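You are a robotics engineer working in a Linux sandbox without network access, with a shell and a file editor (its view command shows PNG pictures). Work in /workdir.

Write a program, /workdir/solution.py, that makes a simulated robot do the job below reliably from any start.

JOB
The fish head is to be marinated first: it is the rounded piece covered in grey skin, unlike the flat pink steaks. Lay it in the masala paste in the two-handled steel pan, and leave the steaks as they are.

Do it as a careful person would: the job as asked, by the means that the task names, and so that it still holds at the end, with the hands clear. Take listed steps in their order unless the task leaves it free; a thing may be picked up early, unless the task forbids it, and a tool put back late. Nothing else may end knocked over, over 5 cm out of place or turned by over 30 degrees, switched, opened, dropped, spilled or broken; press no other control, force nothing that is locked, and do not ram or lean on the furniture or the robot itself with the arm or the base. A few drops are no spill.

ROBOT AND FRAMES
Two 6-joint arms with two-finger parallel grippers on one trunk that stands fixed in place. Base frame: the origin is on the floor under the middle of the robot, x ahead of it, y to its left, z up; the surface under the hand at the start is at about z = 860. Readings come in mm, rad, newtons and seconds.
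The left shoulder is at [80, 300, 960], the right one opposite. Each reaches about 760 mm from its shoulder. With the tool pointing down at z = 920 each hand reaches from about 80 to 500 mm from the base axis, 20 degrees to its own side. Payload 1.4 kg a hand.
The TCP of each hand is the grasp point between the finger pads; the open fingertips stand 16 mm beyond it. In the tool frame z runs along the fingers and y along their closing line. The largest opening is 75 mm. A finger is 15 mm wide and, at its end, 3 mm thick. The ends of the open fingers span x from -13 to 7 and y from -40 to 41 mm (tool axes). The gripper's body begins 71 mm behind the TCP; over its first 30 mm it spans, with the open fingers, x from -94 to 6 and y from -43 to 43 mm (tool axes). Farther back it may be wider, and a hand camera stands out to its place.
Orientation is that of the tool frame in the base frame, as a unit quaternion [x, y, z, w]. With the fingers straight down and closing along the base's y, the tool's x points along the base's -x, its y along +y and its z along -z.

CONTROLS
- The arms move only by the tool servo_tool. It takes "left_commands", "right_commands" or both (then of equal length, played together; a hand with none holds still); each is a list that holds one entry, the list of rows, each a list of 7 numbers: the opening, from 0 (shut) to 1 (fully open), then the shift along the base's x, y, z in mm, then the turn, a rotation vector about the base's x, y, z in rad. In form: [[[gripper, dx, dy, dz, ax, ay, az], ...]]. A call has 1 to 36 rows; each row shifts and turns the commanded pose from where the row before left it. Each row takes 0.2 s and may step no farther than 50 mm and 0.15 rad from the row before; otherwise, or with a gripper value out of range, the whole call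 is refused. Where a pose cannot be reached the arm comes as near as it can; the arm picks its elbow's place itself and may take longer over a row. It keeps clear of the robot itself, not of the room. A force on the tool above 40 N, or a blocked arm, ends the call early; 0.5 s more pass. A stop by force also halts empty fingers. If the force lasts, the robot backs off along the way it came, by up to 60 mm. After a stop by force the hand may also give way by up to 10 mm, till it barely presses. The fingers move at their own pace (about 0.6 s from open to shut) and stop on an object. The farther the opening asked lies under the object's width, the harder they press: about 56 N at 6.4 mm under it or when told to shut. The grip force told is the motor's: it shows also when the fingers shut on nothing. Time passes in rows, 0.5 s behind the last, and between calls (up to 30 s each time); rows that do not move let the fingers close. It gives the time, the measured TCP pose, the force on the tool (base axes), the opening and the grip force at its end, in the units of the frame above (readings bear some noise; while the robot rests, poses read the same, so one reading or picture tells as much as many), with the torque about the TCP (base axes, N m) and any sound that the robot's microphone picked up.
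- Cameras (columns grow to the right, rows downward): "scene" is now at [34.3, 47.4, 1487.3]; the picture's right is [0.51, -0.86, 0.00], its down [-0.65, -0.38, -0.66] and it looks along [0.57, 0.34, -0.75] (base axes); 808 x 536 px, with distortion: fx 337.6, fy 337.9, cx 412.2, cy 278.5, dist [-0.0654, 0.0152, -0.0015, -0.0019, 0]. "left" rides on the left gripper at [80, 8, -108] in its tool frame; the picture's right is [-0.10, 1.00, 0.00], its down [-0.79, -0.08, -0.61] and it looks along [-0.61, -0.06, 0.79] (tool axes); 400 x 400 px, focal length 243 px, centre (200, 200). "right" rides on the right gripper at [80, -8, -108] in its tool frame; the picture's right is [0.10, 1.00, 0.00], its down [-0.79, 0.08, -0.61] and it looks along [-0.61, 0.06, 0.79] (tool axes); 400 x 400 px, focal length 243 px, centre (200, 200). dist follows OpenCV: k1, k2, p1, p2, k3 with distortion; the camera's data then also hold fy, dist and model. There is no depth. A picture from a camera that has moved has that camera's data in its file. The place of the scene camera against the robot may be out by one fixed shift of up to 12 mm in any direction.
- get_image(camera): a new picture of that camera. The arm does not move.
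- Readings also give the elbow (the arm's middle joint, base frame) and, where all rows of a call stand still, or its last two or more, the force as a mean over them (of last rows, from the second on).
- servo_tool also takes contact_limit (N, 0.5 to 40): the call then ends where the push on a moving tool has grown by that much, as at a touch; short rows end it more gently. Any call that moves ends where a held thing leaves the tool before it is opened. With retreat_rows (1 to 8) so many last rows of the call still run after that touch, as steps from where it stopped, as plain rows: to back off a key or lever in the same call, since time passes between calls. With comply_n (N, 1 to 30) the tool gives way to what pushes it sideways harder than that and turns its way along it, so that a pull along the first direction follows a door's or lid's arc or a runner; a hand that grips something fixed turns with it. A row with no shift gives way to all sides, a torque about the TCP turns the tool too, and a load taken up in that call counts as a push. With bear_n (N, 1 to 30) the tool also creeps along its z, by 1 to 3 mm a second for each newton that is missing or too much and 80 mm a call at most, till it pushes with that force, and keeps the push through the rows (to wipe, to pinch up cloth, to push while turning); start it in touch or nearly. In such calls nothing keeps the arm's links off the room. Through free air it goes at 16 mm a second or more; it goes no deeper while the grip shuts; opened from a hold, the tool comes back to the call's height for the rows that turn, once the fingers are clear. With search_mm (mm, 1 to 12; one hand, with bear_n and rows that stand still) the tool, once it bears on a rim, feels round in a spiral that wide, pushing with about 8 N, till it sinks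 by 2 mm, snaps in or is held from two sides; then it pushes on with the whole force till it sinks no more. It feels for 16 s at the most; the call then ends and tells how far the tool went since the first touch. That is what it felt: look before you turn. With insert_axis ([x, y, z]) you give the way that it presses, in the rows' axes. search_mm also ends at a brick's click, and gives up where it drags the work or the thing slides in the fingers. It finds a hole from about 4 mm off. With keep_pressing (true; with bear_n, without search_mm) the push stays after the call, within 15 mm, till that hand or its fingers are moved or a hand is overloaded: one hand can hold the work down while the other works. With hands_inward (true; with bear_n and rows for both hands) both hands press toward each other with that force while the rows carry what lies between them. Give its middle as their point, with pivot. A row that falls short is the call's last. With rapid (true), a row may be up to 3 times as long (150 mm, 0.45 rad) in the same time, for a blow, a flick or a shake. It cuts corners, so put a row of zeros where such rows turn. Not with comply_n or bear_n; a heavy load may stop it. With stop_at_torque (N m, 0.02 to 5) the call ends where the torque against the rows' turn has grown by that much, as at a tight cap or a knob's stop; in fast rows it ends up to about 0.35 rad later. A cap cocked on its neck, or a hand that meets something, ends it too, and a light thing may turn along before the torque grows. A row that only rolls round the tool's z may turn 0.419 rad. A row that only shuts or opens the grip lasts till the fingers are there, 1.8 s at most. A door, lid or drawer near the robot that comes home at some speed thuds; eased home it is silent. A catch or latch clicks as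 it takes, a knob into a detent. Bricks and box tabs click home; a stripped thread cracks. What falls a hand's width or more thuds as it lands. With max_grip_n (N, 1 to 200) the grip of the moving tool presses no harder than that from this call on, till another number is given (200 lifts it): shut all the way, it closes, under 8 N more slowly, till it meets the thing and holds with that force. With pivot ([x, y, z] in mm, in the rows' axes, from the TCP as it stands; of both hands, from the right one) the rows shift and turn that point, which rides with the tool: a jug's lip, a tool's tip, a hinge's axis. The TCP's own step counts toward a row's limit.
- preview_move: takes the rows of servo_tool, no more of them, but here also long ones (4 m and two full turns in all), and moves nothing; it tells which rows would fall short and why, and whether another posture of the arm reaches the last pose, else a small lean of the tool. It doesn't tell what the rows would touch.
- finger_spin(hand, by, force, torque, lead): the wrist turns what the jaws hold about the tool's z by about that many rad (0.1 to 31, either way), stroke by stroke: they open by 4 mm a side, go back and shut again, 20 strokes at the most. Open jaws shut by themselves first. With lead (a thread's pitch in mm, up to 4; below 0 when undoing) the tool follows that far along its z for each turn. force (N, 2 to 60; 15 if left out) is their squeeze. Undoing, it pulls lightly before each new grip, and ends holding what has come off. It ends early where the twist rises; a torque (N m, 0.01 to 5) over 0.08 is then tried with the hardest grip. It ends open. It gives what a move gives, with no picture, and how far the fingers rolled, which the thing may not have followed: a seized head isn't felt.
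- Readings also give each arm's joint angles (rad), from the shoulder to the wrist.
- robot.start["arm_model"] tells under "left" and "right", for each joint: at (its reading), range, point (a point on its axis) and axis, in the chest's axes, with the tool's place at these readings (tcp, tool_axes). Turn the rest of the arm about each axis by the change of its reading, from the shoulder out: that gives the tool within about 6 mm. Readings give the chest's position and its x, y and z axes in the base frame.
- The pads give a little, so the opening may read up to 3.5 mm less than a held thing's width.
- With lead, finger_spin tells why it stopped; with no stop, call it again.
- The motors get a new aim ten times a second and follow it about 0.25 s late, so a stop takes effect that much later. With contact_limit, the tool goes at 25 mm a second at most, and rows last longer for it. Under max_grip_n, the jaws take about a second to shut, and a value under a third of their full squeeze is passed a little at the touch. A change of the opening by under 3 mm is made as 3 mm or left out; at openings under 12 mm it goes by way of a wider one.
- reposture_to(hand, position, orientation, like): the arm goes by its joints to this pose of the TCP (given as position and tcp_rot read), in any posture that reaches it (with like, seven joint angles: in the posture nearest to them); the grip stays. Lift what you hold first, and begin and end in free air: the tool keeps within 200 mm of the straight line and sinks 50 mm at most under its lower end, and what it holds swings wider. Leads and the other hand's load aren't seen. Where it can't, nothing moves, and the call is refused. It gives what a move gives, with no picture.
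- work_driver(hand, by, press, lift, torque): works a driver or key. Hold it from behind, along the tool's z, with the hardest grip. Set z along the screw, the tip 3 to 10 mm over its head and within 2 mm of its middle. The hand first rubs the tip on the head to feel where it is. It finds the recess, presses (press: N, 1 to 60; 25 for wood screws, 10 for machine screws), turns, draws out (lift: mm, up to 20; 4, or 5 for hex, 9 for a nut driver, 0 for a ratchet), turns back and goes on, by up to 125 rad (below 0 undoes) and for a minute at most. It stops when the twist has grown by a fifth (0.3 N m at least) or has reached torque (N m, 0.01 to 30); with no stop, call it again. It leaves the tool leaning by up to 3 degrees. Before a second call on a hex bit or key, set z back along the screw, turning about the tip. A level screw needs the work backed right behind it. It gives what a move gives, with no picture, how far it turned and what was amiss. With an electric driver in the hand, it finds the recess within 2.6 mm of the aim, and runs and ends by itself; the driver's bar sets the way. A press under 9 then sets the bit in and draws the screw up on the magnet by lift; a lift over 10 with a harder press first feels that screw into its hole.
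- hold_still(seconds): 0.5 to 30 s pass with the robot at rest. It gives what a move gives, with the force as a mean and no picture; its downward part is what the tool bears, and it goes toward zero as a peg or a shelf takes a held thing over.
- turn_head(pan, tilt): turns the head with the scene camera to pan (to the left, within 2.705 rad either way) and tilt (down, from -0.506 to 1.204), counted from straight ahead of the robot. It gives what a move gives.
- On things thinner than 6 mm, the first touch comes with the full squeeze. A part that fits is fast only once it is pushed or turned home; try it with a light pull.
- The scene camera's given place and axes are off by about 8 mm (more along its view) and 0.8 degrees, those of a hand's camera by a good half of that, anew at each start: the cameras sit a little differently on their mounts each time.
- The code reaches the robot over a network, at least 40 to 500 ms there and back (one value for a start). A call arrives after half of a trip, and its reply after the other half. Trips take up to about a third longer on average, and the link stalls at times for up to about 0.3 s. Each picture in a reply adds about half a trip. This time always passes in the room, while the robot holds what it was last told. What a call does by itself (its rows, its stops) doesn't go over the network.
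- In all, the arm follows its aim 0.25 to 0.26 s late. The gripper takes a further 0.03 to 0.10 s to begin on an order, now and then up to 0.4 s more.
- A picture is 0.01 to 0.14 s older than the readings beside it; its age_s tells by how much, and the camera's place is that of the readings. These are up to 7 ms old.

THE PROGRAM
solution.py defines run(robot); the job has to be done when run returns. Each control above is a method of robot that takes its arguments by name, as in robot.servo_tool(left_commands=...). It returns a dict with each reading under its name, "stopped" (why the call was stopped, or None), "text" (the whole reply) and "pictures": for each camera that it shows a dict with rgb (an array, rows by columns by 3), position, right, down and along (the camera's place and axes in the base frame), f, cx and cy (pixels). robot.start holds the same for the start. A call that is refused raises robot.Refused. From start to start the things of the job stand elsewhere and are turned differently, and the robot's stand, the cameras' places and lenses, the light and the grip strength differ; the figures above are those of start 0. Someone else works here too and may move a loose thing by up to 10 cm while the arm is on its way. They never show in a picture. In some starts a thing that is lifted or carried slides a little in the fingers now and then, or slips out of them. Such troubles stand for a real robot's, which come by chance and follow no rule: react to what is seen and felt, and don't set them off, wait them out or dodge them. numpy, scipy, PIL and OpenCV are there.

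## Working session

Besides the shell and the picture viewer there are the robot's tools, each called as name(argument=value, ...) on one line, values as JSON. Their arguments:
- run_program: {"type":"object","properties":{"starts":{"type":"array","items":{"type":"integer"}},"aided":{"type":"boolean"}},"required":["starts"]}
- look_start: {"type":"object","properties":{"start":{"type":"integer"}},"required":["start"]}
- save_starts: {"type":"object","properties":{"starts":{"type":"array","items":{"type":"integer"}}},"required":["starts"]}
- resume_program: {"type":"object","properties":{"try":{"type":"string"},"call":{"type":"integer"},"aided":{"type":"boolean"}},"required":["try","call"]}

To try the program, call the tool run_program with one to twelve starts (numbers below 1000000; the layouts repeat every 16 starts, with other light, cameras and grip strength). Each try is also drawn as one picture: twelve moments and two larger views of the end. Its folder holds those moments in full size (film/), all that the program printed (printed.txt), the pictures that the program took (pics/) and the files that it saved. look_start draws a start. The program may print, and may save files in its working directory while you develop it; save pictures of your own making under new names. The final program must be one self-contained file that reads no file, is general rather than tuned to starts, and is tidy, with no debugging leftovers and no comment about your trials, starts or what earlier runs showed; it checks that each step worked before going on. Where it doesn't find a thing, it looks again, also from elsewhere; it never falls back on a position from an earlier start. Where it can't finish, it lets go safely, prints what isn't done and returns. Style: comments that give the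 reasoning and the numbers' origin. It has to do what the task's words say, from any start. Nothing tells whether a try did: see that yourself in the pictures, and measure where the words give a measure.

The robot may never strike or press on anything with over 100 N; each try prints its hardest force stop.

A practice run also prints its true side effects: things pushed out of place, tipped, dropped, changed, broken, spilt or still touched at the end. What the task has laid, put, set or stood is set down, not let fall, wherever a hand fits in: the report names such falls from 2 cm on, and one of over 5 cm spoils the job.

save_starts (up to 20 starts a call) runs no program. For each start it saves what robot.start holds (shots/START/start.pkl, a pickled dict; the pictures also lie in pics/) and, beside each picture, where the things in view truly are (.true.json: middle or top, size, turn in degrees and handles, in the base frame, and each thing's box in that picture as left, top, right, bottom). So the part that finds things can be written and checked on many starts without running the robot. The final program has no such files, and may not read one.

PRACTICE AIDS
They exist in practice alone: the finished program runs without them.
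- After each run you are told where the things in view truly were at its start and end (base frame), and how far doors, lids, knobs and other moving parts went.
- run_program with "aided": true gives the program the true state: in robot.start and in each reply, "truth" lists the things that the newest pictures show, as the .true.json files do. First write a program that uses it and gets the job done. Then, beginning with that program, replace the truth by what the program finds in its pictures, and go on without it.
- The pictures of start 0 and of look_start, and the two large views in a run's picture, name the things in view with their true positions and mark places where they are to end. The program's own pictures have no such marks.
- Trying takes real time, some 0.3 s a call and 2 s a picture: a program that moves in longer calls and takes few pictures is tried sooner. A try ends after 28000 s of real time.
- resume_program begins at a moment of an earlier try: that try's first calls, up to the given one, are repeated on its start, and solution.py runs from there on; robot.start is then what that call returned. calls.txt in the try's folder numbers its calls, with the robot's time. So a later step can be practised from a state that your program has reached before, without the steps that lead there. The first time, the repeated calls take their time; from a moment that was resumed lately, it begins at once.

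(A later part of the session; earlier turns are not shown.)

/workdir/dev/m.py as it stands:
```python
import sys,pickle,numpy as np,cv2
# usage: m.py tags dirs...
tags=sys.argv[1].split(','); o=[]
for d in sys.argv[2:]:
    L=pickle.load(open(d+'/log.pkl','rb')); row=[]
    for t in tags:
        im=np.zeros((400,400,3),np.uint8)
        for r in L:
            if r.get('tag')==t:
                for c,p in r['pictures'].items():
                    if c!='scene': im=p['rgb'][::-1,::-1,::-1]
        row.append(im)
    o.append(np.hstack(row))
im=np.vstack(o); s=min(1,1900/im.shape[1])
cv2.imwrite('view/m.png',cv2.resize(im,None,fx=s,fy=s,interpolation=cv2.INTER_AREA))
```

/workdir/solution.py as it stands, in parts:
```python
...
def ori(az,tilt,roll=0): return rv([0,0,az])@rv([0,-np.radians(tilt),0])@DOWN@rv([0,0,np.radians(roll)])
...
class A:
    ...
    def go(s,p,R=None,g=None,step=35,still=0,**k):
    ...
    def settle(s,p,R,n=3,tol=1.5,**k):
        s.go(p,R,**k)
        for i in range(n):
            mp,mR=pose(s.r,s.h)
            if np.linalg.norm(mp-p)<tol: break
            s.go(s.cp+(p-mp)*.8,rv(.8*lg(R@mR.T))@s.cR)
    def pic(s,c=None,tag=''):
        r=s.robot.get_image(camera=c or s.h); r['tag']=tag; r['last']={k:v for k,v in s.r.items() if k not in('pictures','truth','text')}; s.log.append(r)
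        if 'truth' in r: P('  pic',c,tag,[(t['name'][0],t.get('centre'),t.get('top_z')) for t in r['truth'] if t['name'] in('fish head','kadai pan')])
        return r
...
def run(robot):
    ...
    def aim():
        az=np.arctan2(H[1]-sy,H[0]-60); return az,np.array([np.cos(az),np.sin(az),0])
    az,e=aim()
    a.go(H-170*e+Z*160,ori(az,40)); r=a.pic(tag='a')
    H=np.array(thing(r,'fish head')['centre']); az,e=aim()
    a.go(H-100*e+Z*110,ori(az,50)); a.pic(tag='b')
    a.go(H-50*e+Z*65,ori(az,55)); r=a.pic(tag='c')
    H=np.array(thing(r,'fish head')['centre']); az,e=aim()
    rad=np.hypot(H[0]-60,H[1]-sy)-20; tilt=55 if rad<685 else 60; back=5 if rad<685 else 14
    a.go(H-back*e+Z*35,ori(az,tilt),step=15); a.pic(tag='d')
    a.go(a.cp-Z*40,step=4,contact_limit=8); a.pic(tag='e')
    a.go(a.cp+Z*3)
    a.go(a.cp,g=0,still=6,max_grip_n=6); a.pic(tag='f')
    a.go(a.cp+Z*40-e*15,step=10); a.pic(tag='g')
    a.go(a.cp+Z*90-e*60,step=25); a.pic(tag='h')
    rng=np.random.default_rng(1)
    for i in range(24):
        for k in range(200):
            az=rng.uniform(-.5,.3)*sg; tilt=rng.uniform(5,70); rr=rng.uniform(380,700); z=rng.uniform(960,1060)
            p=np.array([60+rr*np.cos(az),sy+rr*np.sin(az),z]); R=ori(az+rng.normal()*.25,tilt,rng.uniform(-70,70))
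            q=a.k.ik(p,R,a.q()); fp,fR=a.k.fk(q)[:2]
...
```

```bash
cd /workdir; for s in 0 1 4 21; do echo == $s; sed "s/\.0\b//g; s/, ('k'.*//" runs/006_start$s/log.txt | awk '/None c /{p=1} /cal/{p=0} p' | paste - - | cut -c1-230; grep -c reach runs/006_start$s/log.txt; tail -2 runs/006_start$s/log.txt | cut -c1-160; done;  python3 dev/m.py a,b,c,e,f,h runs/006_start{0,1,4,21}
```

```text
== 0
  pic None c [('f', [707, 55, 877], 895)	cmd [702.  57. 912.] at [703.8  57.7 916.6] [-0.2 -0.4  0. ] camz 912   F [-15.4, 6.3, -1] gap 75 0.1 elb 0.515 fk 0.5
  pic None d [('f', [707, 55, 877], 895)	cmd [702.  57. 872.] at [705.2  57.  919.8] [-0.2 -1.   0.1] camz 914 stopped in row 3 (  F [-11.9, 4.3, -0.8] gap 75 0.1 elb 0.503 fk 1.3
  pic None e [('f', [707, 55, 877], 895)	cmd [705.  57. 923.] at [703.4  57.2 918.7] [ 0.1  0.7 -0.1] camz 914   F [8.3, -1.4, 0.8] gap 75 0.1 elb 0.494 fk 0.4
cmd [705.  57. 923.] at [705.3  54.8 918.6] [-0.2  0.3 -0.1] camz 913   F [6.5, -2.7, 1.1] gap 0 43.8 elb 0.457 fk 0.5	  pic None f [('f', [709, 59, 877], 895)
cmd [691.  62. 963.] at [688.2  61.3 947.6] [ 0.5  1.8 -0. ] camz 946   F [0.2, -1, -0.9] gap 0 43.1 elb 0.56 fk 0.8	  pic None g [('f', [707, 59, 877], 895)
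cmd [ 635.   84. 1053.] at [ 634.1   82.1 1042.3] [0.2 1.1 0. ] camz 1039   F [7, -3, 2.3] gap 0 42.8 elb 0.822 fk 0.2	  pic None h [('f', [707, 59, 877], 895)
cmd [ 484.  261. 1055.] at [ 484.3  259.9 1048. ] [-0.2  1.3 -0.6] camz 1021   F [5.8, -2.5, 2.9] gap 0 42.6 elb 2.101 fk 0.7	
0
cmd [ 577.  403. 1029.] at [ 576.7  404.8 1033.7] [-0.4  0.1 -0.4] camz 1018.0   F [-0.2, 0.8, 2.5] gap 0.0 43.0 elb 1.621 fk 0.7
  pic None cal [('f', [707.0, 59.0, 877.0], 895.0), ('k', [440.0, 8.0, 907.0], None)]
== 1
  pic None c [('f', [707, -145, 877], 895)	cmd [ 702. -146.  912.] at [ 703.2 -148.6  918.9] [-0.  -0.6 -0.1] camz 914   F [-12.6, -2.6, -1.8] gap 74.9 0.1 elb 0.934 fk 0.9
  pic None d [('f', [707, -145, 877], 895)]	cmd [ 702. -146.  872.] at [ 701.9 -149.   902.6] [-0.2 -0.2 -0.1] camz 899 stopped in row 6 (  F [-2.8, -0.7, -0.7] gap 74.9 0.1 elb 0.976 fk 0.7
  pic None e [('f', [707, -145, 877], 895)]	cmd [ 702. -149.  906.] at [ 702.2 -148.7  904.2] [-0.  0. -0.] camz 900   F [3, 0.9, -1.3] gap 74.9 0 elb 0.972 fk 1.1
cmd [ 702. -149.  906.] at [ 705.6 -147.9  912. ] [ 0.3 -0.8 -0.1] camz 906   F [-1.3, 0.2, 0.4] gap 0 0.1 elb 0.949 fk 0.5	  pic None f [('f', [706, -144, 877], 895)]
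cmd [ 687. -152.  946.] at [ 690.5 -151.   938.7] [-0.2  0.5 -0.1] camz 936   F [5.9, 1.2, -0.2] gap 0 0 elb 0.97 fk 0.8	  pic None g [('f', [704, -145, 877], 895)]
cmd [ 629. -166. 1036.] at [ 632.7 -165.  1033.3] [ 0.   0.2 -0.1] camz 1030   F [3.3, -0.6, 0.3] gap 0 0.2 elb 1.117 fk 0.3	  pic None h [('f', [704, -145, 877], 895)
cmd [ 484. -261. 1055.] at [ 486.5 -258.7 1054.4] [ 0.3  0.8 -0.2] camz 1026   F [2.7, -0.1, 0.1] gap 0 0 elb 2.082 fk 0.6	
0
cmd [ 577. -403. 1029.] at [ 576.8 -401.  1035.5] [ 0.4 -0.1 -0.3] camz 1019.0   F [-0.4, 1.3, 1.9] gap 0.0 0.1 elb 1.625 fk 0.2
  pic None cal [('f', [704.0, -145.0, 877.0], 895.0), ('k', [384.0, -183.0, 907.0], None)]
== 4
  pic None c [('f', [757, 105, 877], 895)	cmd [744. 109. 912.] at [742.5 110.9 923.8] [-0.  -0.3  0.2] camz 908   F [-1.2, 0.4, 1.8] gap 74.9 0.1 elb 0.318 fk 0.6
  pic None d [('f', [757, 105, 877], 895)	cmd [744. 109. 872.] at [744.  109.8 902.9] [0.1 0.3 0.1] camz 888 stopped in row 3 (  F [6.2, -0.9, -0.6] gap 74.9 0 elb 0.372 fk 0.6
  pic None e [('f', [757, 105, 877], 895)	cmd [744. 110. 906.] at [743.9 110.2 902.6] [0. 0. 0.] camz 888   F [2.3, -0.5, -0.6] gap 74.9 0.2 elb 0.37 fk 0.3
cmd [744. 110. 906.] at [744.6 110.3 908.5] [-0.2 -0.5  0. ] camz 893   F [-1.9, 1.4, -0.6] gap 0 40.4 elb 0.393 fk 1.2	  pic None f [('f', [757, 105, 877], 895)
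cmd [730. 114. 946.] at [731.9 113.  941.9] [-0.2 -0.5 -0.1] camz 926   F [11, -2.4, 0.7] gap 0 41 elb 0.543 fk 0.8	  pic None g [('f', [756, 105, 877], 895)
cmd [ 672.  130. 1036.] at [ 674.8  129.  1032.3] [-0.2 -0.6 -0.1] camz 1016   F [14.5, -3.2, 1.8] gap 0 40.8 elb 0.899 fk 0.8	  pic None h [('f', [756, 105, 877], 895)
cmd [ 484.  261. 1055.] at [ 486.1  256.9 1056.7] [ 0.3 -0.3 -0.5] camz 1026   F [3.2, -0.2, 1.3] gap 0 40.8 elb 2.093 fk 0.6	
0
cmd [ 577.  403. 1029.] at [ 576.9  405.2 1037.1] [ 0.2 -0.2 -0.2] camz 1020.0   F [-3.8, 0.1, -0.5] gap 0.0 40.6 elb 1.618 fk 0.4
  pic None cal [('f', [756.0, 105.0, 877.0], 895.0), ('k', [460.0, -27.0, 907.0], None)]
== 21
  pic None c [('f', [707, 155, 877], 895)]	cmd [702. 156. 912.] at [701.9 156.3 918.1] [-0.2 -0.6 -0. ] camz 913   F [-11, 1.9, -1] gap 75 0 elb 0.974 fk 0.8
  pic None d [('f', [707, 155, 877], 895)]	cmd [702. 156. 872.] at [704.9 155.8 887.1] [-0.3 -1.1 -0. ] camz 881   F [0.1, -0.8, 2.3] gap 75 0.1 elb 1.038 fk 0.5
  pic None e [('f', [707, 155, 877], 895)]	cmd [702. 156. 875.] at [704.8 155.7 887.4] [-0.3 -1.1 -0. ] camz 881   F [-2.1, 0.6, 1.7] gap 75 0.1 elb 1.038 fk 0.6
cmd [702. 156. 875.] at [705.3 155.6 886.6] [-0.4 -1.4 -0.1] camz 880   F [-5.6, 1.4, 0.9] gap 38.2 4 elb 1.042 fk 0.4	  pic None f [('f', [708, 157, 878], 897)]
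cmd [687. 159. 915.] at [686.4 160.1 900.3] [0.3 1.5 0. ] camz 900   F [7, -0.8, -0.9] gap 35.2 5.2 elb 1.094 fk 0.3	  pic None g [('f', [688, 162, 890], 909)]
cmd [ 629.  172. 1005.] at [629.9 173.  995.3] [ 0.2  1.1 -0. ] camz 994   F [5.2, -1.1, -0.7] gap 35.2 5.4 elb 1.269 fk 0.8	  pic None h [('f', [632, 174, 985], 1005)
cmd [ 484.  261. 1055.] at [ 485.4  259.6 1049.1] [ 0.4  1.6 -0.7] camz 1023   F [6.8, -1.9, 2.1] gap 35.2 5.3 elb 2.087 fk 0.5	
0
cmd [ 577.  403. 1029.] at [ 577.1  404.1 1032.8] [ 0.   0.4 -0.4] camz 1017.0   F [3.8, 0.5, 1.8] gap 35.2 5.5 elb 1.618 fk 0.4
  pic None cal [('f', [578.0, 405.0, 1023.0], 1042.0), ('k', [401.0, -103.0, 907.0], None)]
```

View /workdir/view/m.png

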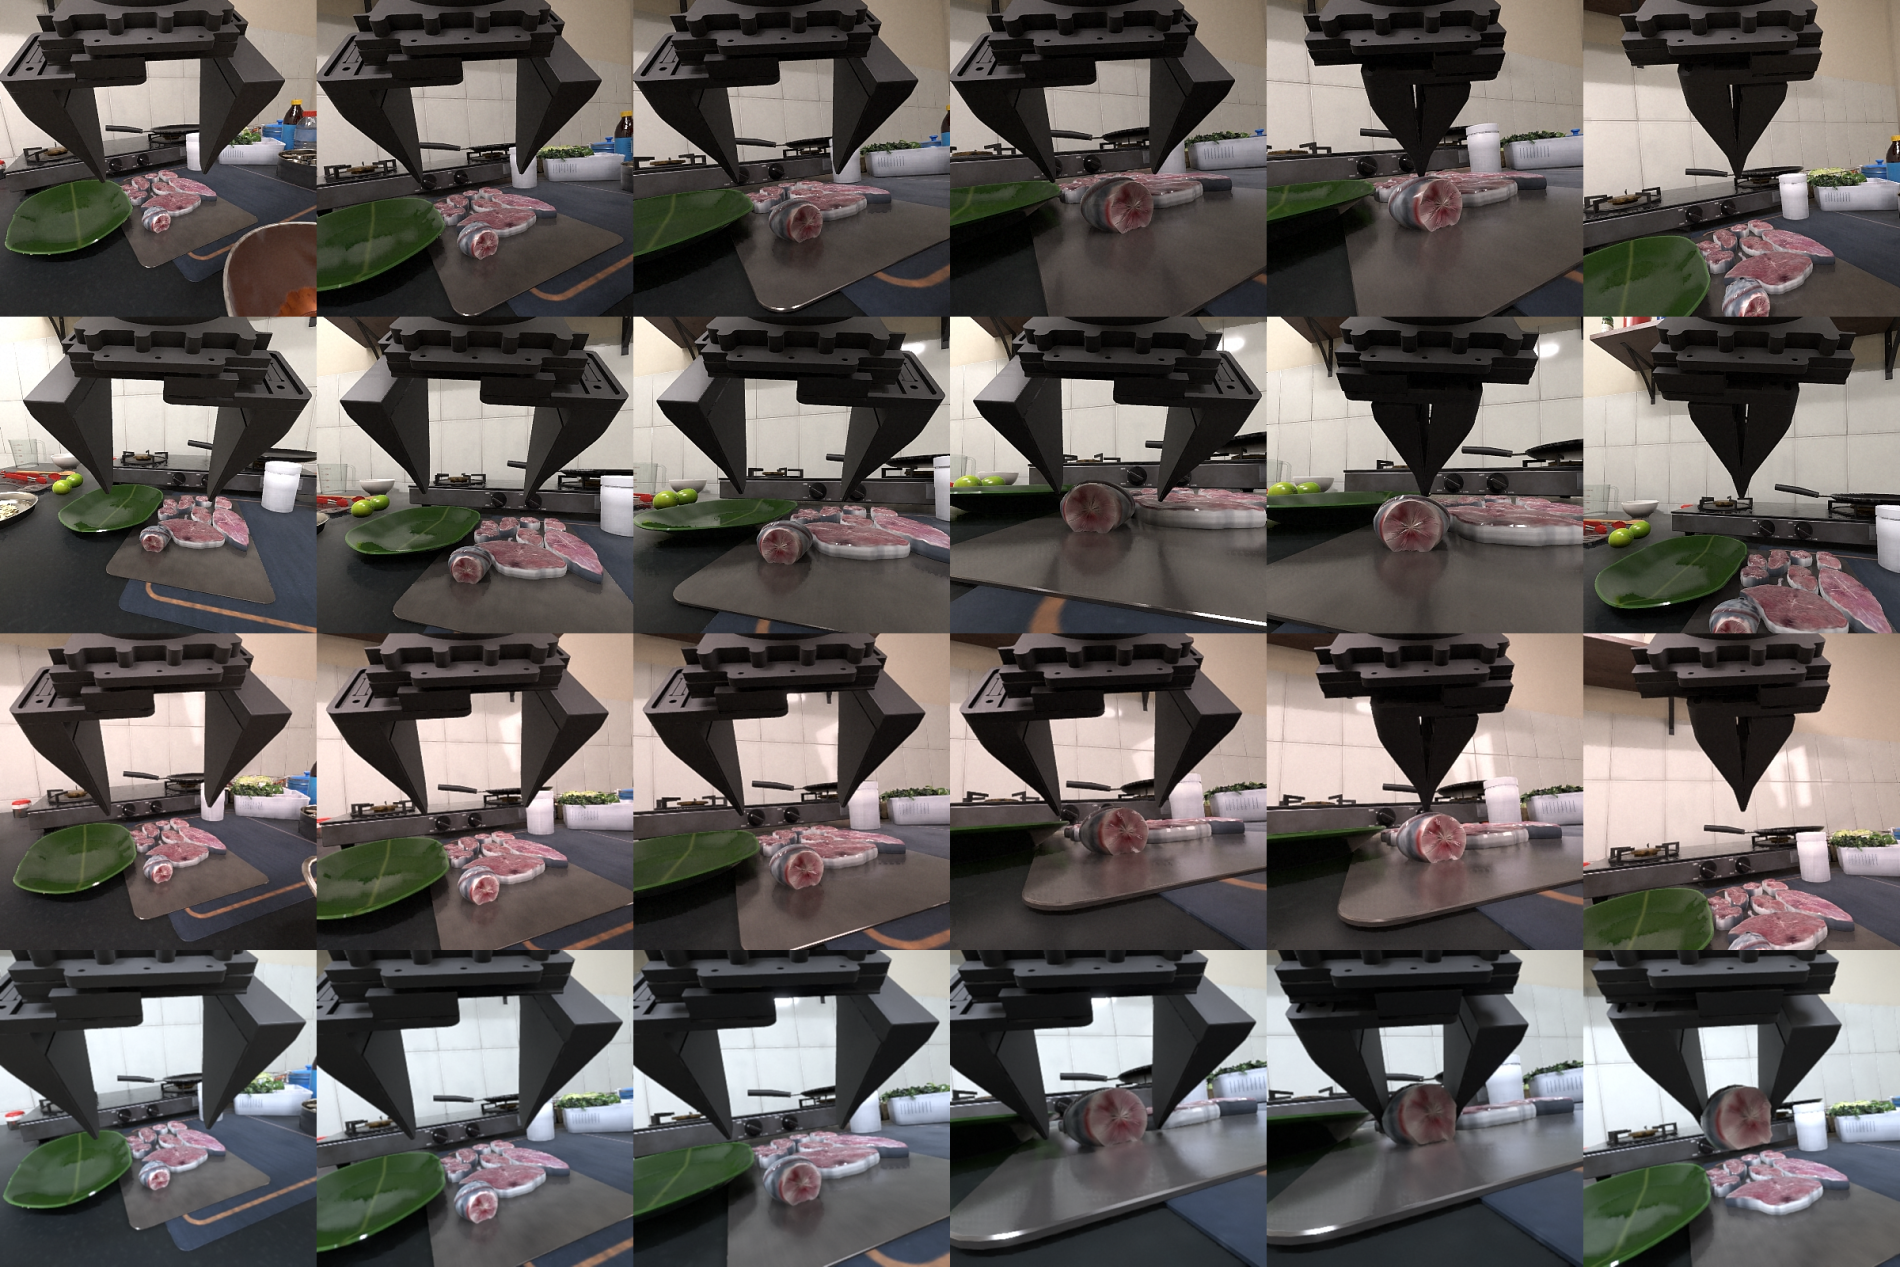

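```bash
cd /workdir; python3 - <<'E'
s=open('solution.py').read()
s=s.replace("""    a.go(a.cp-Z*40,step=4,contact_limit=8); a.pic(tag='e')
    a.go(a.cp+Z*3)
""","""    a.settle(H-back*e+Z*13,ori(az,tilt),step=6); a.pic(tag='e')
""").replace("back=5 if rad<685 else 14","back=8 if rad<685 else 14")
open('solution.py','w').write(s)
E
```

```text
(no output)
```

run_program(starts=[17,18,20,29,33,39], aided=true)

```text
start 17: the program ran to its end; ended at 89 s after 70 calls; force stops 0; side effects: fish head is still touched; picture: runs/007_start17/film.png
truly, at the start (base frame, mm): fish head middle [707.0, -145.0, 877.0]; kadai top [384.0, -183.0, 864.0], turned 3.0 degrees; kadai pan middle [384.0, -183.0, 907.0], turned 3.0 degrees; top counter unit drawer middle [521.0, 385.0, 736.0], slid to 0.0 (shut 0.0, open 475.0); large fish steak middle [748.0, -203.0, 871.0]; blue work mat middle [784.0, -333.0, 861.0], turned -90.0 degrees; large fish steak middle [789.0, -275.0, 872.0]; steel chopping board middle [787.0, -200.0, 862.0], turned -90.0 degrees; semolina plate middle [715.0, 280.0, 873.0], turned -90.0 degrees; medium fish steak middle [822.0, -220.0, 871.0]; coriander cup middle [713.0, -561.0, 885.0], turned -90.0 degrees; second counter unit drawer middle [521.0, 385.0, 591.0], slid to 0.0 (shut 0.0, open 475.0); small fish steak middle [806.0, -145.0, 873.0]; chilli cup middle [674.0, -609.0, 885.0], turned -90.0 degrees; round spice box middle [674.0, -609.0, 890.0], turned -90.0 degrees; garam masala cup middle [635.0, -658.0, 885.0], turned -90.0 degrees
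truly, at the end (base frame, mm): fish head middle [581.0, -402.0, 1015.0]; kadai top [384.0, -183.0, 864.0], turned 3.0 degrees; top counter unit drawer middle [521.0, 385.0, 736.0], slid to 0.0 (shut 0.0, open 475.0); mustard cup middle [652.0, -551.0, 885.0], turned -90.0 degrees; cumin cup middle [613.0, -599.0, 885.0], turned -90.0 degrees; coriander cup middle [713.0, -561.0, 885.0], turned -90.0 degrees; chilli cup middle [674.0, -609.0, 885.0], turned -90.0 degrees; round spice box middle [674.0, -609.0, 890.0], turned -90.0 degrees; blue work mat middle [784.0, -333.0, 861.0], turned -90.0 degrees; large fish steak middle [789.0, -275.0, 872.0]; garam masala cup middle [635.0, -658.0, 885.0], turned -90.0 degrees; large fish steak middle [752.0, -203.0, 871.0]; kadai pan middle [384.0, -183.0, 907.0], turned 3.0 degrees; semolina plate middle [715.0, 280.0, 873.0], turned -90.0 degrees; steel chopping board middle [787.0, -200.0, 862.0], turned -90.0 degrees; second counter unit drawer middle [521.0, 385.0, 591.0], slid to 0.0 (shut 0.0, open 475.0)
truly, parts that move: top counter unit drawer slides from 0 (shut) to 475 (open) mm: 0 at the start, 0 to 0 on the way, 0 at the end; second counter unit drawer slides from 0 (shut) to 475 (open) mm: 0 at the start, 0 to 0 on the way, 0 at the end; left stove knob turns from 0 (shut) to 170 (open) degrees: 0 at the start, 0 to 0 on the way, 0 at the end; right stove knob turns from 0 (shut) to 170 (open) degrees: 0 at the start, 0 to 0 on the way, 0 at the end

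start 18: the program ran to its end; ended at 96 s after 70 calls; force stops 0; side effects: fish head is still touched; picture: runs/007_start18/film.png
truly, at the start (base frame, mm): fish head middle [707.0, 55.0, 877.0]; kadai top [406.0, -161.0, 864.0], turned 75.0 degrees; cumin cup middle [613.0, -399.0, 885.0], turned -90.0 degrees; kadai pan middle [406.0, -161.0, 907.0], turned 75.0 degrees; chilli cup middle [674.0, -409.0, 885.0], turned -90.0 degrees; round spice box middle [674.0, -409.0, 890.0], turned -90.0 degrees; garam masala cup middle [635.0, -458.0, 885.0], turned -90.0 degrees; coriander cup middle [713.0, -361.0, 885.0], turned -90.0 degrees; black pepper cup middle [696.0, -467.0, 884.0], turned -90.0 degrees; turmeric cup middle [735.0, -419.0, 885.0], turned -90.0 degrees; spice spoon middle [737.0, -431.0, 907.0], turned -110.0 degrees; blue work mat middle [784.0, -133.0, 861.0], turned -90.0 degrees; top counter unit drawer middle [521.0, 585.0, 736.0], slid to 0.0 (shut 0.0, open 475.0); semolina plate middle [715.0, 480.0, 873.0], turned -90.0 degrees; spice box lid middle [626.0, -651.0, 874.0], turned -90.0 degrees; large fish steak middle [789.0, -75.0, 872.0]
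truly, at the end (base frame, mm): fish head middle [590.0, 417.0, 1028.0]; kadai top [406.0, -161.0, 864.0], turned 75.0 degrees; cumin cup middle [613.0, -399.0, 885.0], turned -90.0 degrees; kadai pan middle [406.0, -161.0, 907.0], turned 75.0 degrees; chilli cup middle [674.0, -409.0, 885.0], turned -90.0 degrees; round spice box middle [674.0, -409.0, 890.0], turned -90.0 degrees; garam masala cup middle [635.0, -458.0, 885.0], turned -90.0 degrees; coriander cup middle [713.0, -361.0, 885.0], turned -90.0 degrees; semolina plate middle [715.0, 480.0, 873.0], turned -90.0 degrees; black pepper cup middle [696.0, -467.0, 884.0], turned -90.0 degrees; turmeric cup middle [735.0, -419.0, 885.0], turned -90.0 degrees; spice spoon middle [737.0, -431.0, 907.0], turned -110.0 degrees; blue work mat middle [784.0, -133.0, 861.0], turned -90.0 degrees; teaspoon middle [690.0, 685.0, 867.0], turned -5.0 degrees; top counter unit drawer middle [521.0, 585.0, 736.0], slid to 0.0 (shut 0.0, open 475.0); lime middle [900.0, 410.0, 883.0], turned -90.0 degrees
truly, parts that move: top counter unit drawer slides from 0 (shut) to 475 (open) mm: 0 at the start, 0 to 0 on the way, 0 at the end

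start 20: the program ran to its end; ended at 91 s after 70 calls; force stops 0; side effects: fish head is still touched; picture: runs/007_start20/film.png
truly, at the start (base frame, mm): fish head middle [757.0, 105.0, 877.0]; kadai top [460.0, -27.0, 864.0], turned -93.0 degrees; cumin cup middle [663.0, -349.0, 885.0], turned -90.0 degrees; kadai pan middle [460.0, -27.0, 907.0], turned -93.0 degrees; mustard cup middle [702.0, -301.0, 885.0], turned -90.0 degrees; garam masala cup middle [685.0, -408.0, 885.0], turned -90.0 degrees; chilli cup middle [724.0, -359.0, 885.0], turned -90.0 degrees; round spice box middle [724.0, -359.0, 890.0], turned -90.0 degrees; coriander cup middle [763.0, -311.0, 885.0], turned -90.0 degrees; black pepper cup middle [746.0, -417.0, 884.0], turned -90.0 degrees; bag of flour middle [561.0, 184.0, 568.0], turned -90.0 degrees; turmeric cup middle [785.0, -369.0, 885.0], turned -90.0 degrees; spice spoon middle [787.0, -381.0, 907.0], turned -110.0 degrees; top counter unit drawer middle [571.0, 635.0, 736.0], slid to 0.0 (shut 0.0, open 475.0); spice box lid middle [676.0, -601.0, 874.0], turned -90.0 degrees; semolina plate middle [765.0, 530.0, 873.0], turned -90.0 degrees
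truly, at the end (base frame, mm): fish head middle [590.0, 415.0, 1019.0]; kadai top [460.0, -27.0, 864.0], turned -93.0 degrees; cumin cup middle [663.0, -349.0, 885.0], turned -90.0 degrees; kadai pan middle [460.0, -27.0, 907.0], turned -93.0 degrees; semolina plate middle [765.0, 530.0, 873.0], turned -90.0 degrees; mustard cup middle [702.0, -301.0, 885.0], turned -90.0 degrees; garam masala cup middle [685.0, -408.0, 885.0], turned -90.0 degrees; chilli cup middle [724.0, -359.0, 885.0], turned -90.0 degrees; round spice box middle [724.0, -359.0, 890.0], turned -90.0 degrees; coriander cup middle [763.0, -311.0, 885.0], turned -90.0 degrees; black pepper cup middle [746.0, -417.0, 884.0], turned -90.0 degrees; top counter unit drawer middle [571.0, 635.0, 736.0], slid to 0.0 (shut 0.0, open 475.0); green leaf platter middle [872.0, 236.0, 874.0], turned -90.0 degrees; turmeric cup middle [785.0, -369.0, 885.0], turned -90.0 degrees; spice spoon middle [787.0, -381.0, 907.0], turned -110.0 degrees; spice box lid middle [676.0, -601.0, 874.0], turned -90.0 degrees
truly, parts that move: top counter unit drawer slides from 0 (shut) to 475 (open) mm: 0 at the start, 0 to 0 on the way, 0 at the end; left stove knob turns from 0 (shut) to 170 (open) degrees: 0 at the start, 0 to 0 on the way, 0 at the end

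start 29: the program ran to its end; ended at 95 s after 69 calls; force stops 0; side effects: fish head is still touched; picture: runs/007_start29/film.png
truly, at the start (base frame, mm): fish head middle [757.0, 105.0, 877.0]; kadai top [452.0, 64.0, 864.0], turned 22.0 degrees; kadai pan middle [452.0, 64.0, 907.0], turned 22.0 degrees; cumin cup middle [663.0, -349.0, 885.0], turned -90.0 degrees; mustard cup middle [702.0, -301.0, 885.0], turned -90.0 degrees; chilli cup middle [724.0, -359.0, 885.0], turned -90.0 degrees; round spice box middle [724.0, -359.0, 890.0], turned -90.0 degrees; coriander cup middle [763.0, -311.0, 885.0], turned -90.0 degrees; black pepper cup middle [746.0, -417.0, 884.0], turned -90.0 degrees; bag of flour middle [561.0, 184.0, 568.0], turned -90.0 degrees; turmeric cup middle [785.0, -369.0, 885.0], turned -90.0 degrees; spice spoon middle [787.0, -381.0, 907.0], turned -110.0 degrees; top counter unit drawer middle [571.0, 635.0, 736.0], slid to 0.0 (shut 0.0, open 475.0); spice box lid middle [676.0, -601.0, 874.0], turned -90.0 degrees; semolina plate middle [765.0, 530.0, 873.0], turned -90.0 degrees
truly, at the end (base frame, mm): fish head middle [589.0, 414.0, 1014.0]; kadai top [452.0, 64.0, 864.0], turned 22.0 degrees; cumin cup middle [663.0, -349.0, 885.0], turned -90.0 degrees; semolina plate middle [765.0, 530.0, 873.0], turned -90.0 degrees; mustard cup middle [702.0, -301.0, 885.0], turned -90.0 degrees; chilli cup middle [724.0, -359.0, 885.0], turned -90.0 degrees; round spice box middle [724.0, -359.0, 890.0], turned -90.0 degrees; kadai pan middle [452.0, 64.0, 907.0], turned 22.0 degrees; coriander cup middle [763.0, -311.0, 885.0], turned -90.0 degrees; black pepper cup middle [746.0, -417.0, 884.0],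 turned -90.0 degrees; top counter unit drawer middle [571.0, 635.0, 736.0], slid to 0.0 (shut 0.0, open 475.0); green leaf platter middle [872.0, 236.0, 874.0], turned -90.0 degrees; turmeric cup middle [785.0, -369.0, 885.0], turned -90.0 degrees; spice spoon middle [787.0, -381.0, 907.0], turned -110.0 degrees; lime middle [950.0, 460.0, 883.0], turned -90.0 degrees; spice box lid middle [676.0, -601.0, 874.0], turned -90.0 degrees
truly, parts that move: top counter unit drawer slides from 0 (shut) to 475 (open) mm: 0 at the start, 0 to 0 on the way, 0 at the end; left stove knob turns from 0 (shut) to 170 (open) degrees: 0 at the start, 0 to 0 on the way, 0 at the end

start 33: the program ran to its end; ended at 93 s after 70 calls; force stops 0; side effects: fish head is still touched; picture: runs/007_start33/film.png
truly, at the start (base frame, mm): fish head middle [707.0, -145.0, 877.0]; kadai top [384.0, -183.0, 864.0], turned 3.0 degrees; kadai pan middle [384.0, -183.0, 907.0], turned 3.0 degrees; top counter unit drawer middle [521.0, 385.0, 736.0], slid to 0.0 (shut 0.0, open 475.0); large fish steak middle [748.0, -203.0, 871.0]; blue work mat middle [784.0, -333.0, 861.0], turned -90.0 degrees; large fish steak middle [789.0, -275.0, 872.0]; steel chopping board middle [787.0, -200.0, 862.0], turned -90.0 degrees; semolina plate middle [715.0, 280.0, 873.0], turned -90.0 degrees; second counter unit drawer middle [521.0, 385.0, 591.0], slid to 0.0 (shut 0.0, open 475.0); medium fish steak middle [822.0, -220.0, 871.0]; small fish steak middle [806.0, -145.0, 873.0]; round spice box middle [674.0, -609.0, 890.0], turned -90.0 degrees; medium fish steak middle [875.0, -178.0, 873.0]; turmeric cup middle [735.0, -619.0, 885.0], turned -90.0 degrees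; small fish steak middle [863.0, -141.0, 871.0]
truly, at the end (base frame, mm): fish head middle [579.0, -402.0, 1008.0]; kadai top [384.0, -183.0, 864.0], turned 3.0 degrees; top counter unit drawer middle [521.0, 385.0, 736.0], slid to 0.0 (shut 0.0, open 475.0); mustard cup middle [652.0, -551.0, 885.0], turned -90.0 degrees; cumin cup middle [613.0, -599.0, 885.0], turned -90.0 degrees; coriander cup middle [713.0, -561.0, 885.0], turned -90.0 degrees; chilli cup middle [674.0, -609.0, 885.0], turned -90.0 degrees; round spice box middle [674.0, -609.0, 890.0], turned -90.0 degrees; blue work mat middle [784.0, -333.0, 861.0], turned -90.0 degrees; large fish steak middle [789.0, -275.0, 872.0]; garam masala cup middle [635.0, -658.0, 885.0], turned -90.0 degrees; large fish steak middle [751.0, -201.0, 871.0]; kadai pan middle [384.0, -183.0, 907.0], turned 3.0 degrees; semolina plate middle [715.0, 280.0, 873.0], turned -90.0 degrees; black pepper cup middle [696.0, -667.0, 884.0], turned -90.0 degrees; second counter unit drawer middle [521.0, 385.0, 591.0], slid to 0.0 (shut 0.0, open 475.0)
truly, parts that move: top counter unit drawer slides from 0 (shut) to 475 (open) mm: 0 at the start, 0 to 0 on the way, 0 at the end; second counter unit drawer slides from 0 (shut) to 475 (open) mm: 0 at the start, 0 to 0 on the way, 0 at the end; left stove knob turns from 0 (shut) to 170 (open) degrees: 0 at the start, 0 to 0 on the way, 0 at the end; right stove knob turns from 0 (shut) to 170 (open) degrees: 0 at the start, 0 to 0 on the way, 0 at the end

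start 39: the program ran to its end; ended at 93 s after 70 calls; force stops 0; side effects: fish head is still touched; picture: runs/007_start39/film.png
truly, at the start (base frame, mm): fish head middle [707.0, 55.0, 877.0]; kadai top [399.0, -92.0, 864.0], turned 88.0 degrees; kadai pan middle [399.0, -92.0, 907.0], turned 88.0 degrees; mustard cup middle [652.0, -351.0, 885.0], turned -90.0 degrees; garam masala cup middle [635.0, -458.0, 885.0], turned -90.0 degrees; round spice box middle [674.0, -409.0, 890.0], turned -90.0 degrees; coriander cup middle [713.0, -361.0, 885.0], turned -90.0 degrees; black pepper cup middle [696.0, -467.0, 884.0], turned -90.0 degrees; top counter unit drawer middle [521.0, 585.0, 736.0], slid to 0.0 (shut 0.0, open 475.0); semolina plate middle [715.0, 480.0, 873.0], turned -90.0 degrees; spice spoon middle [737.0, -431.0, 907.0], turned -110.0 degrees; bag of flour middle [511.0, 134.0, 568.0], turned -90.0 degrees; spice box lid middle [626.0, -651.0, 874.0], turned -90.0 degrees; blue work mat middle [784.0, -133.0, 861.0], turned -90.0 degrees; second counter unit drawer middle [521.0, 585.0, 591.0], slid to 0.0 (shut 0.0, open 475.0); green leaf platter middle [822.0, 186.0, 874.0], turned -90.0 degrees
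truly, at the end (base frame, mm): fish head middle [584.0, 412.0, 1022.0]; kadai top [399.0, -92.0, 864.0], turned 88.0 degrees; kadai pan middle [399.0, -92.0, 907.0], turned 88.0 degrees; semolina plate middle [715.0, 480.0, 873.0], turned -90.0 degrees; mustard cup middle [652.0, -351.0, 885.0], turned -90.0 degrees; garam masala cup middle [635.0, -458.0, 885.0], turned -90.0 degrees; round spice box middle [674.0, -409.0, 890.0], turned -90.0 degrees; coriander cup middle [713.0, -361.0, 885.0], turned -90.0 degrees; black pepper cup middle [696.0, -467.0, 884.0], turned -90.0 degrees; top counter unit drawer middle [521.0, 585.0, 736.0], slid to 0.0 (shut 0.0, open 475.0); teaspoon middle [690.0, 685.0, 867.0], turned -5.0 degrees; lime middle [900.0, 410.0, 883.0], turned -90.0 degrees; turmeric cup middle [735.0, -419.0, 885.0], turned -90.0 degrees; green leaf platter middle [823.0, 186.0, 874.0], turned -90.0 degrees; spice spoon middle [737.0, -431.0, 907.0], turned -110.0 degrees; spice box lid middle [626.0, -651.0, 874.0], turned -90.0 degrees
truly, parts that move: top counter unit drawer slides from 0 (shut) to 475 (open) mm: 0 at the start, 0 to 0 on the way, 0 at the end; second counter unit drawer slides from 0 (shut) to 475 (open) mm: 0 at the start, 0 to 0 on the way, 0 at the end
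```

```bash
cd /workdir; for s in 17 18 20 29 33 39; do echo == $s; sed "s/\.0\b//g; s/, ('k'.*//" runs/007_start$s/log.txt | awk '/None d /{p=1} /None h /{p=0} p' | sed 's/ F \[.*\] gap/ gap/; s/fk.*//; s/  pic None//' | tr '\n' ';' | cut -c1-1000; echo; tail -1 runs/007_start$s/log.txt | cut -c1-60; done;  python3 dev/m.py b,c,d,e,f,h runs/007_start{17,18,20,29}
```

```text
== 17
 d [('f', [707, -145, 877], 895)];cmd [ 699. -147.  890.] at [ 698.4 -148.   898.3] [-0.  -0.2 -0.2] camz 894   gap 75.1 0 elb 1.023 ;cmd [ 700. -146.  883.] at [ 700.7 -147.2  897.9] [ 0.1 -1.1 -0.2] camz 892   gap 75.1 0.1 elb 1.023 ;cmd [ 699. -146.  877.] at [ 703.1 -145.9  896.2] [ 0.4 -2.2 -0.3] camz 890   gap 75.1 0.1 elb 1.018 ;cmd [ 696. -146.  872.] at [ 702.9 -145.9  896.1] [ 0.6 -3.2 -0.2] camz 890   gap 75.1 0.1 elb 1.018 ; e [('f', [707, -145, 877], 895)];cmd [ 696. -146.  872.] at [ 702.9 -145.8  889.5] [ 0.7 -3.  -0.3] camz 883   gap 38.2 5.7 elb 1.026 ; f [('f', [708, -148, 878], 897)];cmd [ 681. -150.  912.] at [ 679.4 -150.7  898.3] [-0.4  1.3 -0.3] camz 902   gap 38 5.1 elb 1.077 ; g [('f', [684, -153, 881], 901);cmd [ 623. -164. 1002.] at [ 623.9 -164.7  992.8] [-0.3  0.9 -0.3] camz 996   gap 38 4.4 elb 1.251 ;

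  pic None cal [('f', [581.0, -402.0, 1015.0], 1034.0), ('k'
== 18
 d [('f', [707, 55, 877], 895);cmd [700.  58. 890.] at [700.9  59.4 899.2] [-0.4 -0.6  0.1] camz 894   gap 75 0 elb 0.688 ;cmd [698.  57. 883.] at [700.3  58.1 892.1] [-0.4 -0.7  0.2] camz 888   gap 75 0.1 elb 0.695 ;cmd [698.  56. 881.] at [699.7  58.2 888.1] [-0.3 -0.7  0.2] camz 885   gap 75 0 elb 0.693 ;cmd [698.  56. 882.] at [699.6  58.1 888.3] [-0.2 -0.6  0.3] camz 885   gap 75 0.1 elb 0.695 ; e [('f', [707, 55, 877], 895);cmd [698.  56. 882.] at [698.4  57.2 886.6] [-0.1 -0.2  0.1] camz 884   gap 37.9 3.6 elb 0.689 ; f [('f', [708, 54, 878], 897);cmd [684.  61. 922.] at [683.8  62.3 909.9] [0.4 1.2 0.1] camz 911   gap 37.9 3.2 elb 0.757 ; g [('f', [693, 58, 898], 919);cmd [ 628.   83. 1012.] at [ 628.2   83.5 1001.6] [0.2 1.  0.1] camz 1002   gap 37.9 3.6 elb 1.037 ;

  pic None cal [('f', [590.0, 417.0, 1028.0], 1047.0), ('k',
== 20
 d [('f', [757, 105, 877], 895);cmd [744. 109. 890.] at [742.7 109.1 885.7] [0.2 0.7 0.3] camz 872   gap 75 0.1 elb 0.487 ;cmd [744. 109. 893.] at [743.  107.7 886.5] [0.1 1.1 0.1] camz 872   gap 75 0 elb 0.496 ;cmd [745. 109. 896.] at [743.8 109.8 888.6] [0.2 0.8 0.2] camz 873   gap 75 0.1 elb 0.536 ;cmd [744. 109. 897.] at [743.9 109.  892.1] [0.1 0.8 0.1] camz 877   gap 75 0.1 elb 0.506 ; e [('f', [757, 105, 877], 895);cmd [744. 109. 897.] at [743.8 108.7 891.6] [0.  0.4 0.2] camz 875   gap 35.6 3.8 elb 0.539 ; f [('f', [757, 105, 878], 898);cmd [730. 113. 937.] at [729.6 112.9 921.9] [0.2 1.3 0.3] camz 908   gap 35.6 3.1 elb 0.66 ; g [('f', [742, 109, 906], 926);cmd [ 672.  129. 1027.] at [ 672.8  129.5 1016.5] [0.2 0.9 0.3] camz 1001   gap 35.6 4.1 elb 0.984 ;

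  pic None cal [('f', [590.0, 415.0, 1019.0], 1039.0), ('k',
== 29
 d [('f', [757, 105, 877], 895);cmd [744. 109. 890.] at [743.9 109.1 886.3] [-0.   0.2  0.1] camz 871   gap 74.9 0 elb 0.513 ;cmd [743. 109. 893.] at [743.7 109.1 886. ] [-0.   0.4  0.1] camz 871   gap 74.9 0 elb 0.51 ;cmd [743. 108. 896.] at [743.6 108.9 889.9] [-0.   0.8  0.2] camz 876   gap 74.9 0 elb 0.473 ; e [('f', [757, 105, 877], 895);cmd [743. 108. 896.] at [744.5 108.5 892. ] [-0.  -0.1 -0. ] camz 876   gap 32.4 4.5 elb 0.511 ; f [('f', [759, 103, 878], 897);cmd [729. 112. 936.] at [728.2 113.3 921.3] [0.4 1.1 0. ] camz 908   gap 32.4 4.1 elb 0.654 ; g [('f', [741, 108, 902], 924);cmd [ 671.  128. 1026.] at [ 672.9  128.5 1014.5] [ 0.3  1.1 -0. ] camz 1001   gap 32.4 3.8 elb 0.96 ;

  pic None cal [('f', [589.0, 414.0, 1014.0], 1038.0), ('k',
== 33
 d [('f', [707, -145, 877], 895)];cmd [ 699. -147.  890.] at [ 699.8 -148.6  899.6] [ 0.2 -0.7 -0.2] camz 894   gap 75 0 elb 1.026 ;cmd [ 699. -145.  882.] at [ 700.6 -147.2  898.6] [ 0.4 -1.5 -0.2] camz 893   gap 75 0.1 elb 1.026 ;cmd [ 698. -145.  875.] at [ 702.4 -146.6  896.7] [ 0.5 -2.5 -0.3] camz 890   gap 75 0 elb 1.021 ;cmd [ 695. -145.  870.] at [ 703.  -146.   896.6] [ 0.6 -3.6 -0.3] camz 890   gap 75 0.1 elb 1.018 ; e [('f', [707, -145, 877], 895)];cmd [ 695. -145.  870.] at [ 703.1 -144.9  893.2] [ 0.7 -3.2 -0.3] camz 887   gap 37.8 4.9 elb 1.011 ; f [('f', [706, -148, 878], 897)];cmd [ 681. -149.  910.] at [ 682.4 -149.9  898.4] [-0.2  0.6 -0.2] camz 902   gap 37.8 4.6 elb 1.061 ; g [('f', [684, -153, 879], 897);cmd [ 622. -163. 1000.] at [ 624.4 -163.5  990.1] [-0.3  0.8 -0.1] camz 994   gap 34.4 5 elb 1.246 ;

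  pic None cal [('f', [579.0, -402.0, 1008.0], 1028.0), ('k'
== 39
 d [('f', [707, 55, 877], 895);cmd [700.  58. 890.] at [709.4  54.5 911.2] [-1.4 -3.7  0.2] camz 898   gap 75.1 0 elb 0.675 ;cmd [692.  60. 873.] at [709.2  57.4 907.6] [-1.7 -6.4  0.3] camz 896   gap 75.1 0 elb 0.684 ;cmd [684.  61. 859.] at [708.3  58.9 905.9] [-1.8 -8.2  0.3] camz 897   gap 75.1 0.1 elb 0.646 ;cmd [677.  60. 846.] at [706.4  58.4 901. ] [-1.7 -9.3  0.5] camz 894   gap 75.1 0.1 elb 0.644 ; e [('f', [707, 55, 877], 895);cmd [677.  60. 846.] at [698.2  54.9 886.4] [-1.7 -6.7  0.3] camz 885   gap 35.5 5.8 elb 0.648 ; f [('f', [709, 60, 878], 898);cmd [663.  65. 886.] at [672.7  64.2 888.7] [ 0.  -1.7  0.3] camz 900   gap 35.5 5.1 elb 0.752 ; g [('f', [683, 69, 879], 898);cmd [607.  87. 976.] at [609.1  88.2 964.9] [0.9 0.9 0.5] camz 982   gap 35.5 4.8 elb 1.077 ;

  pic None cal [('f', [584.0, 412.0, 1022.0], 1041.0), ('k',
```

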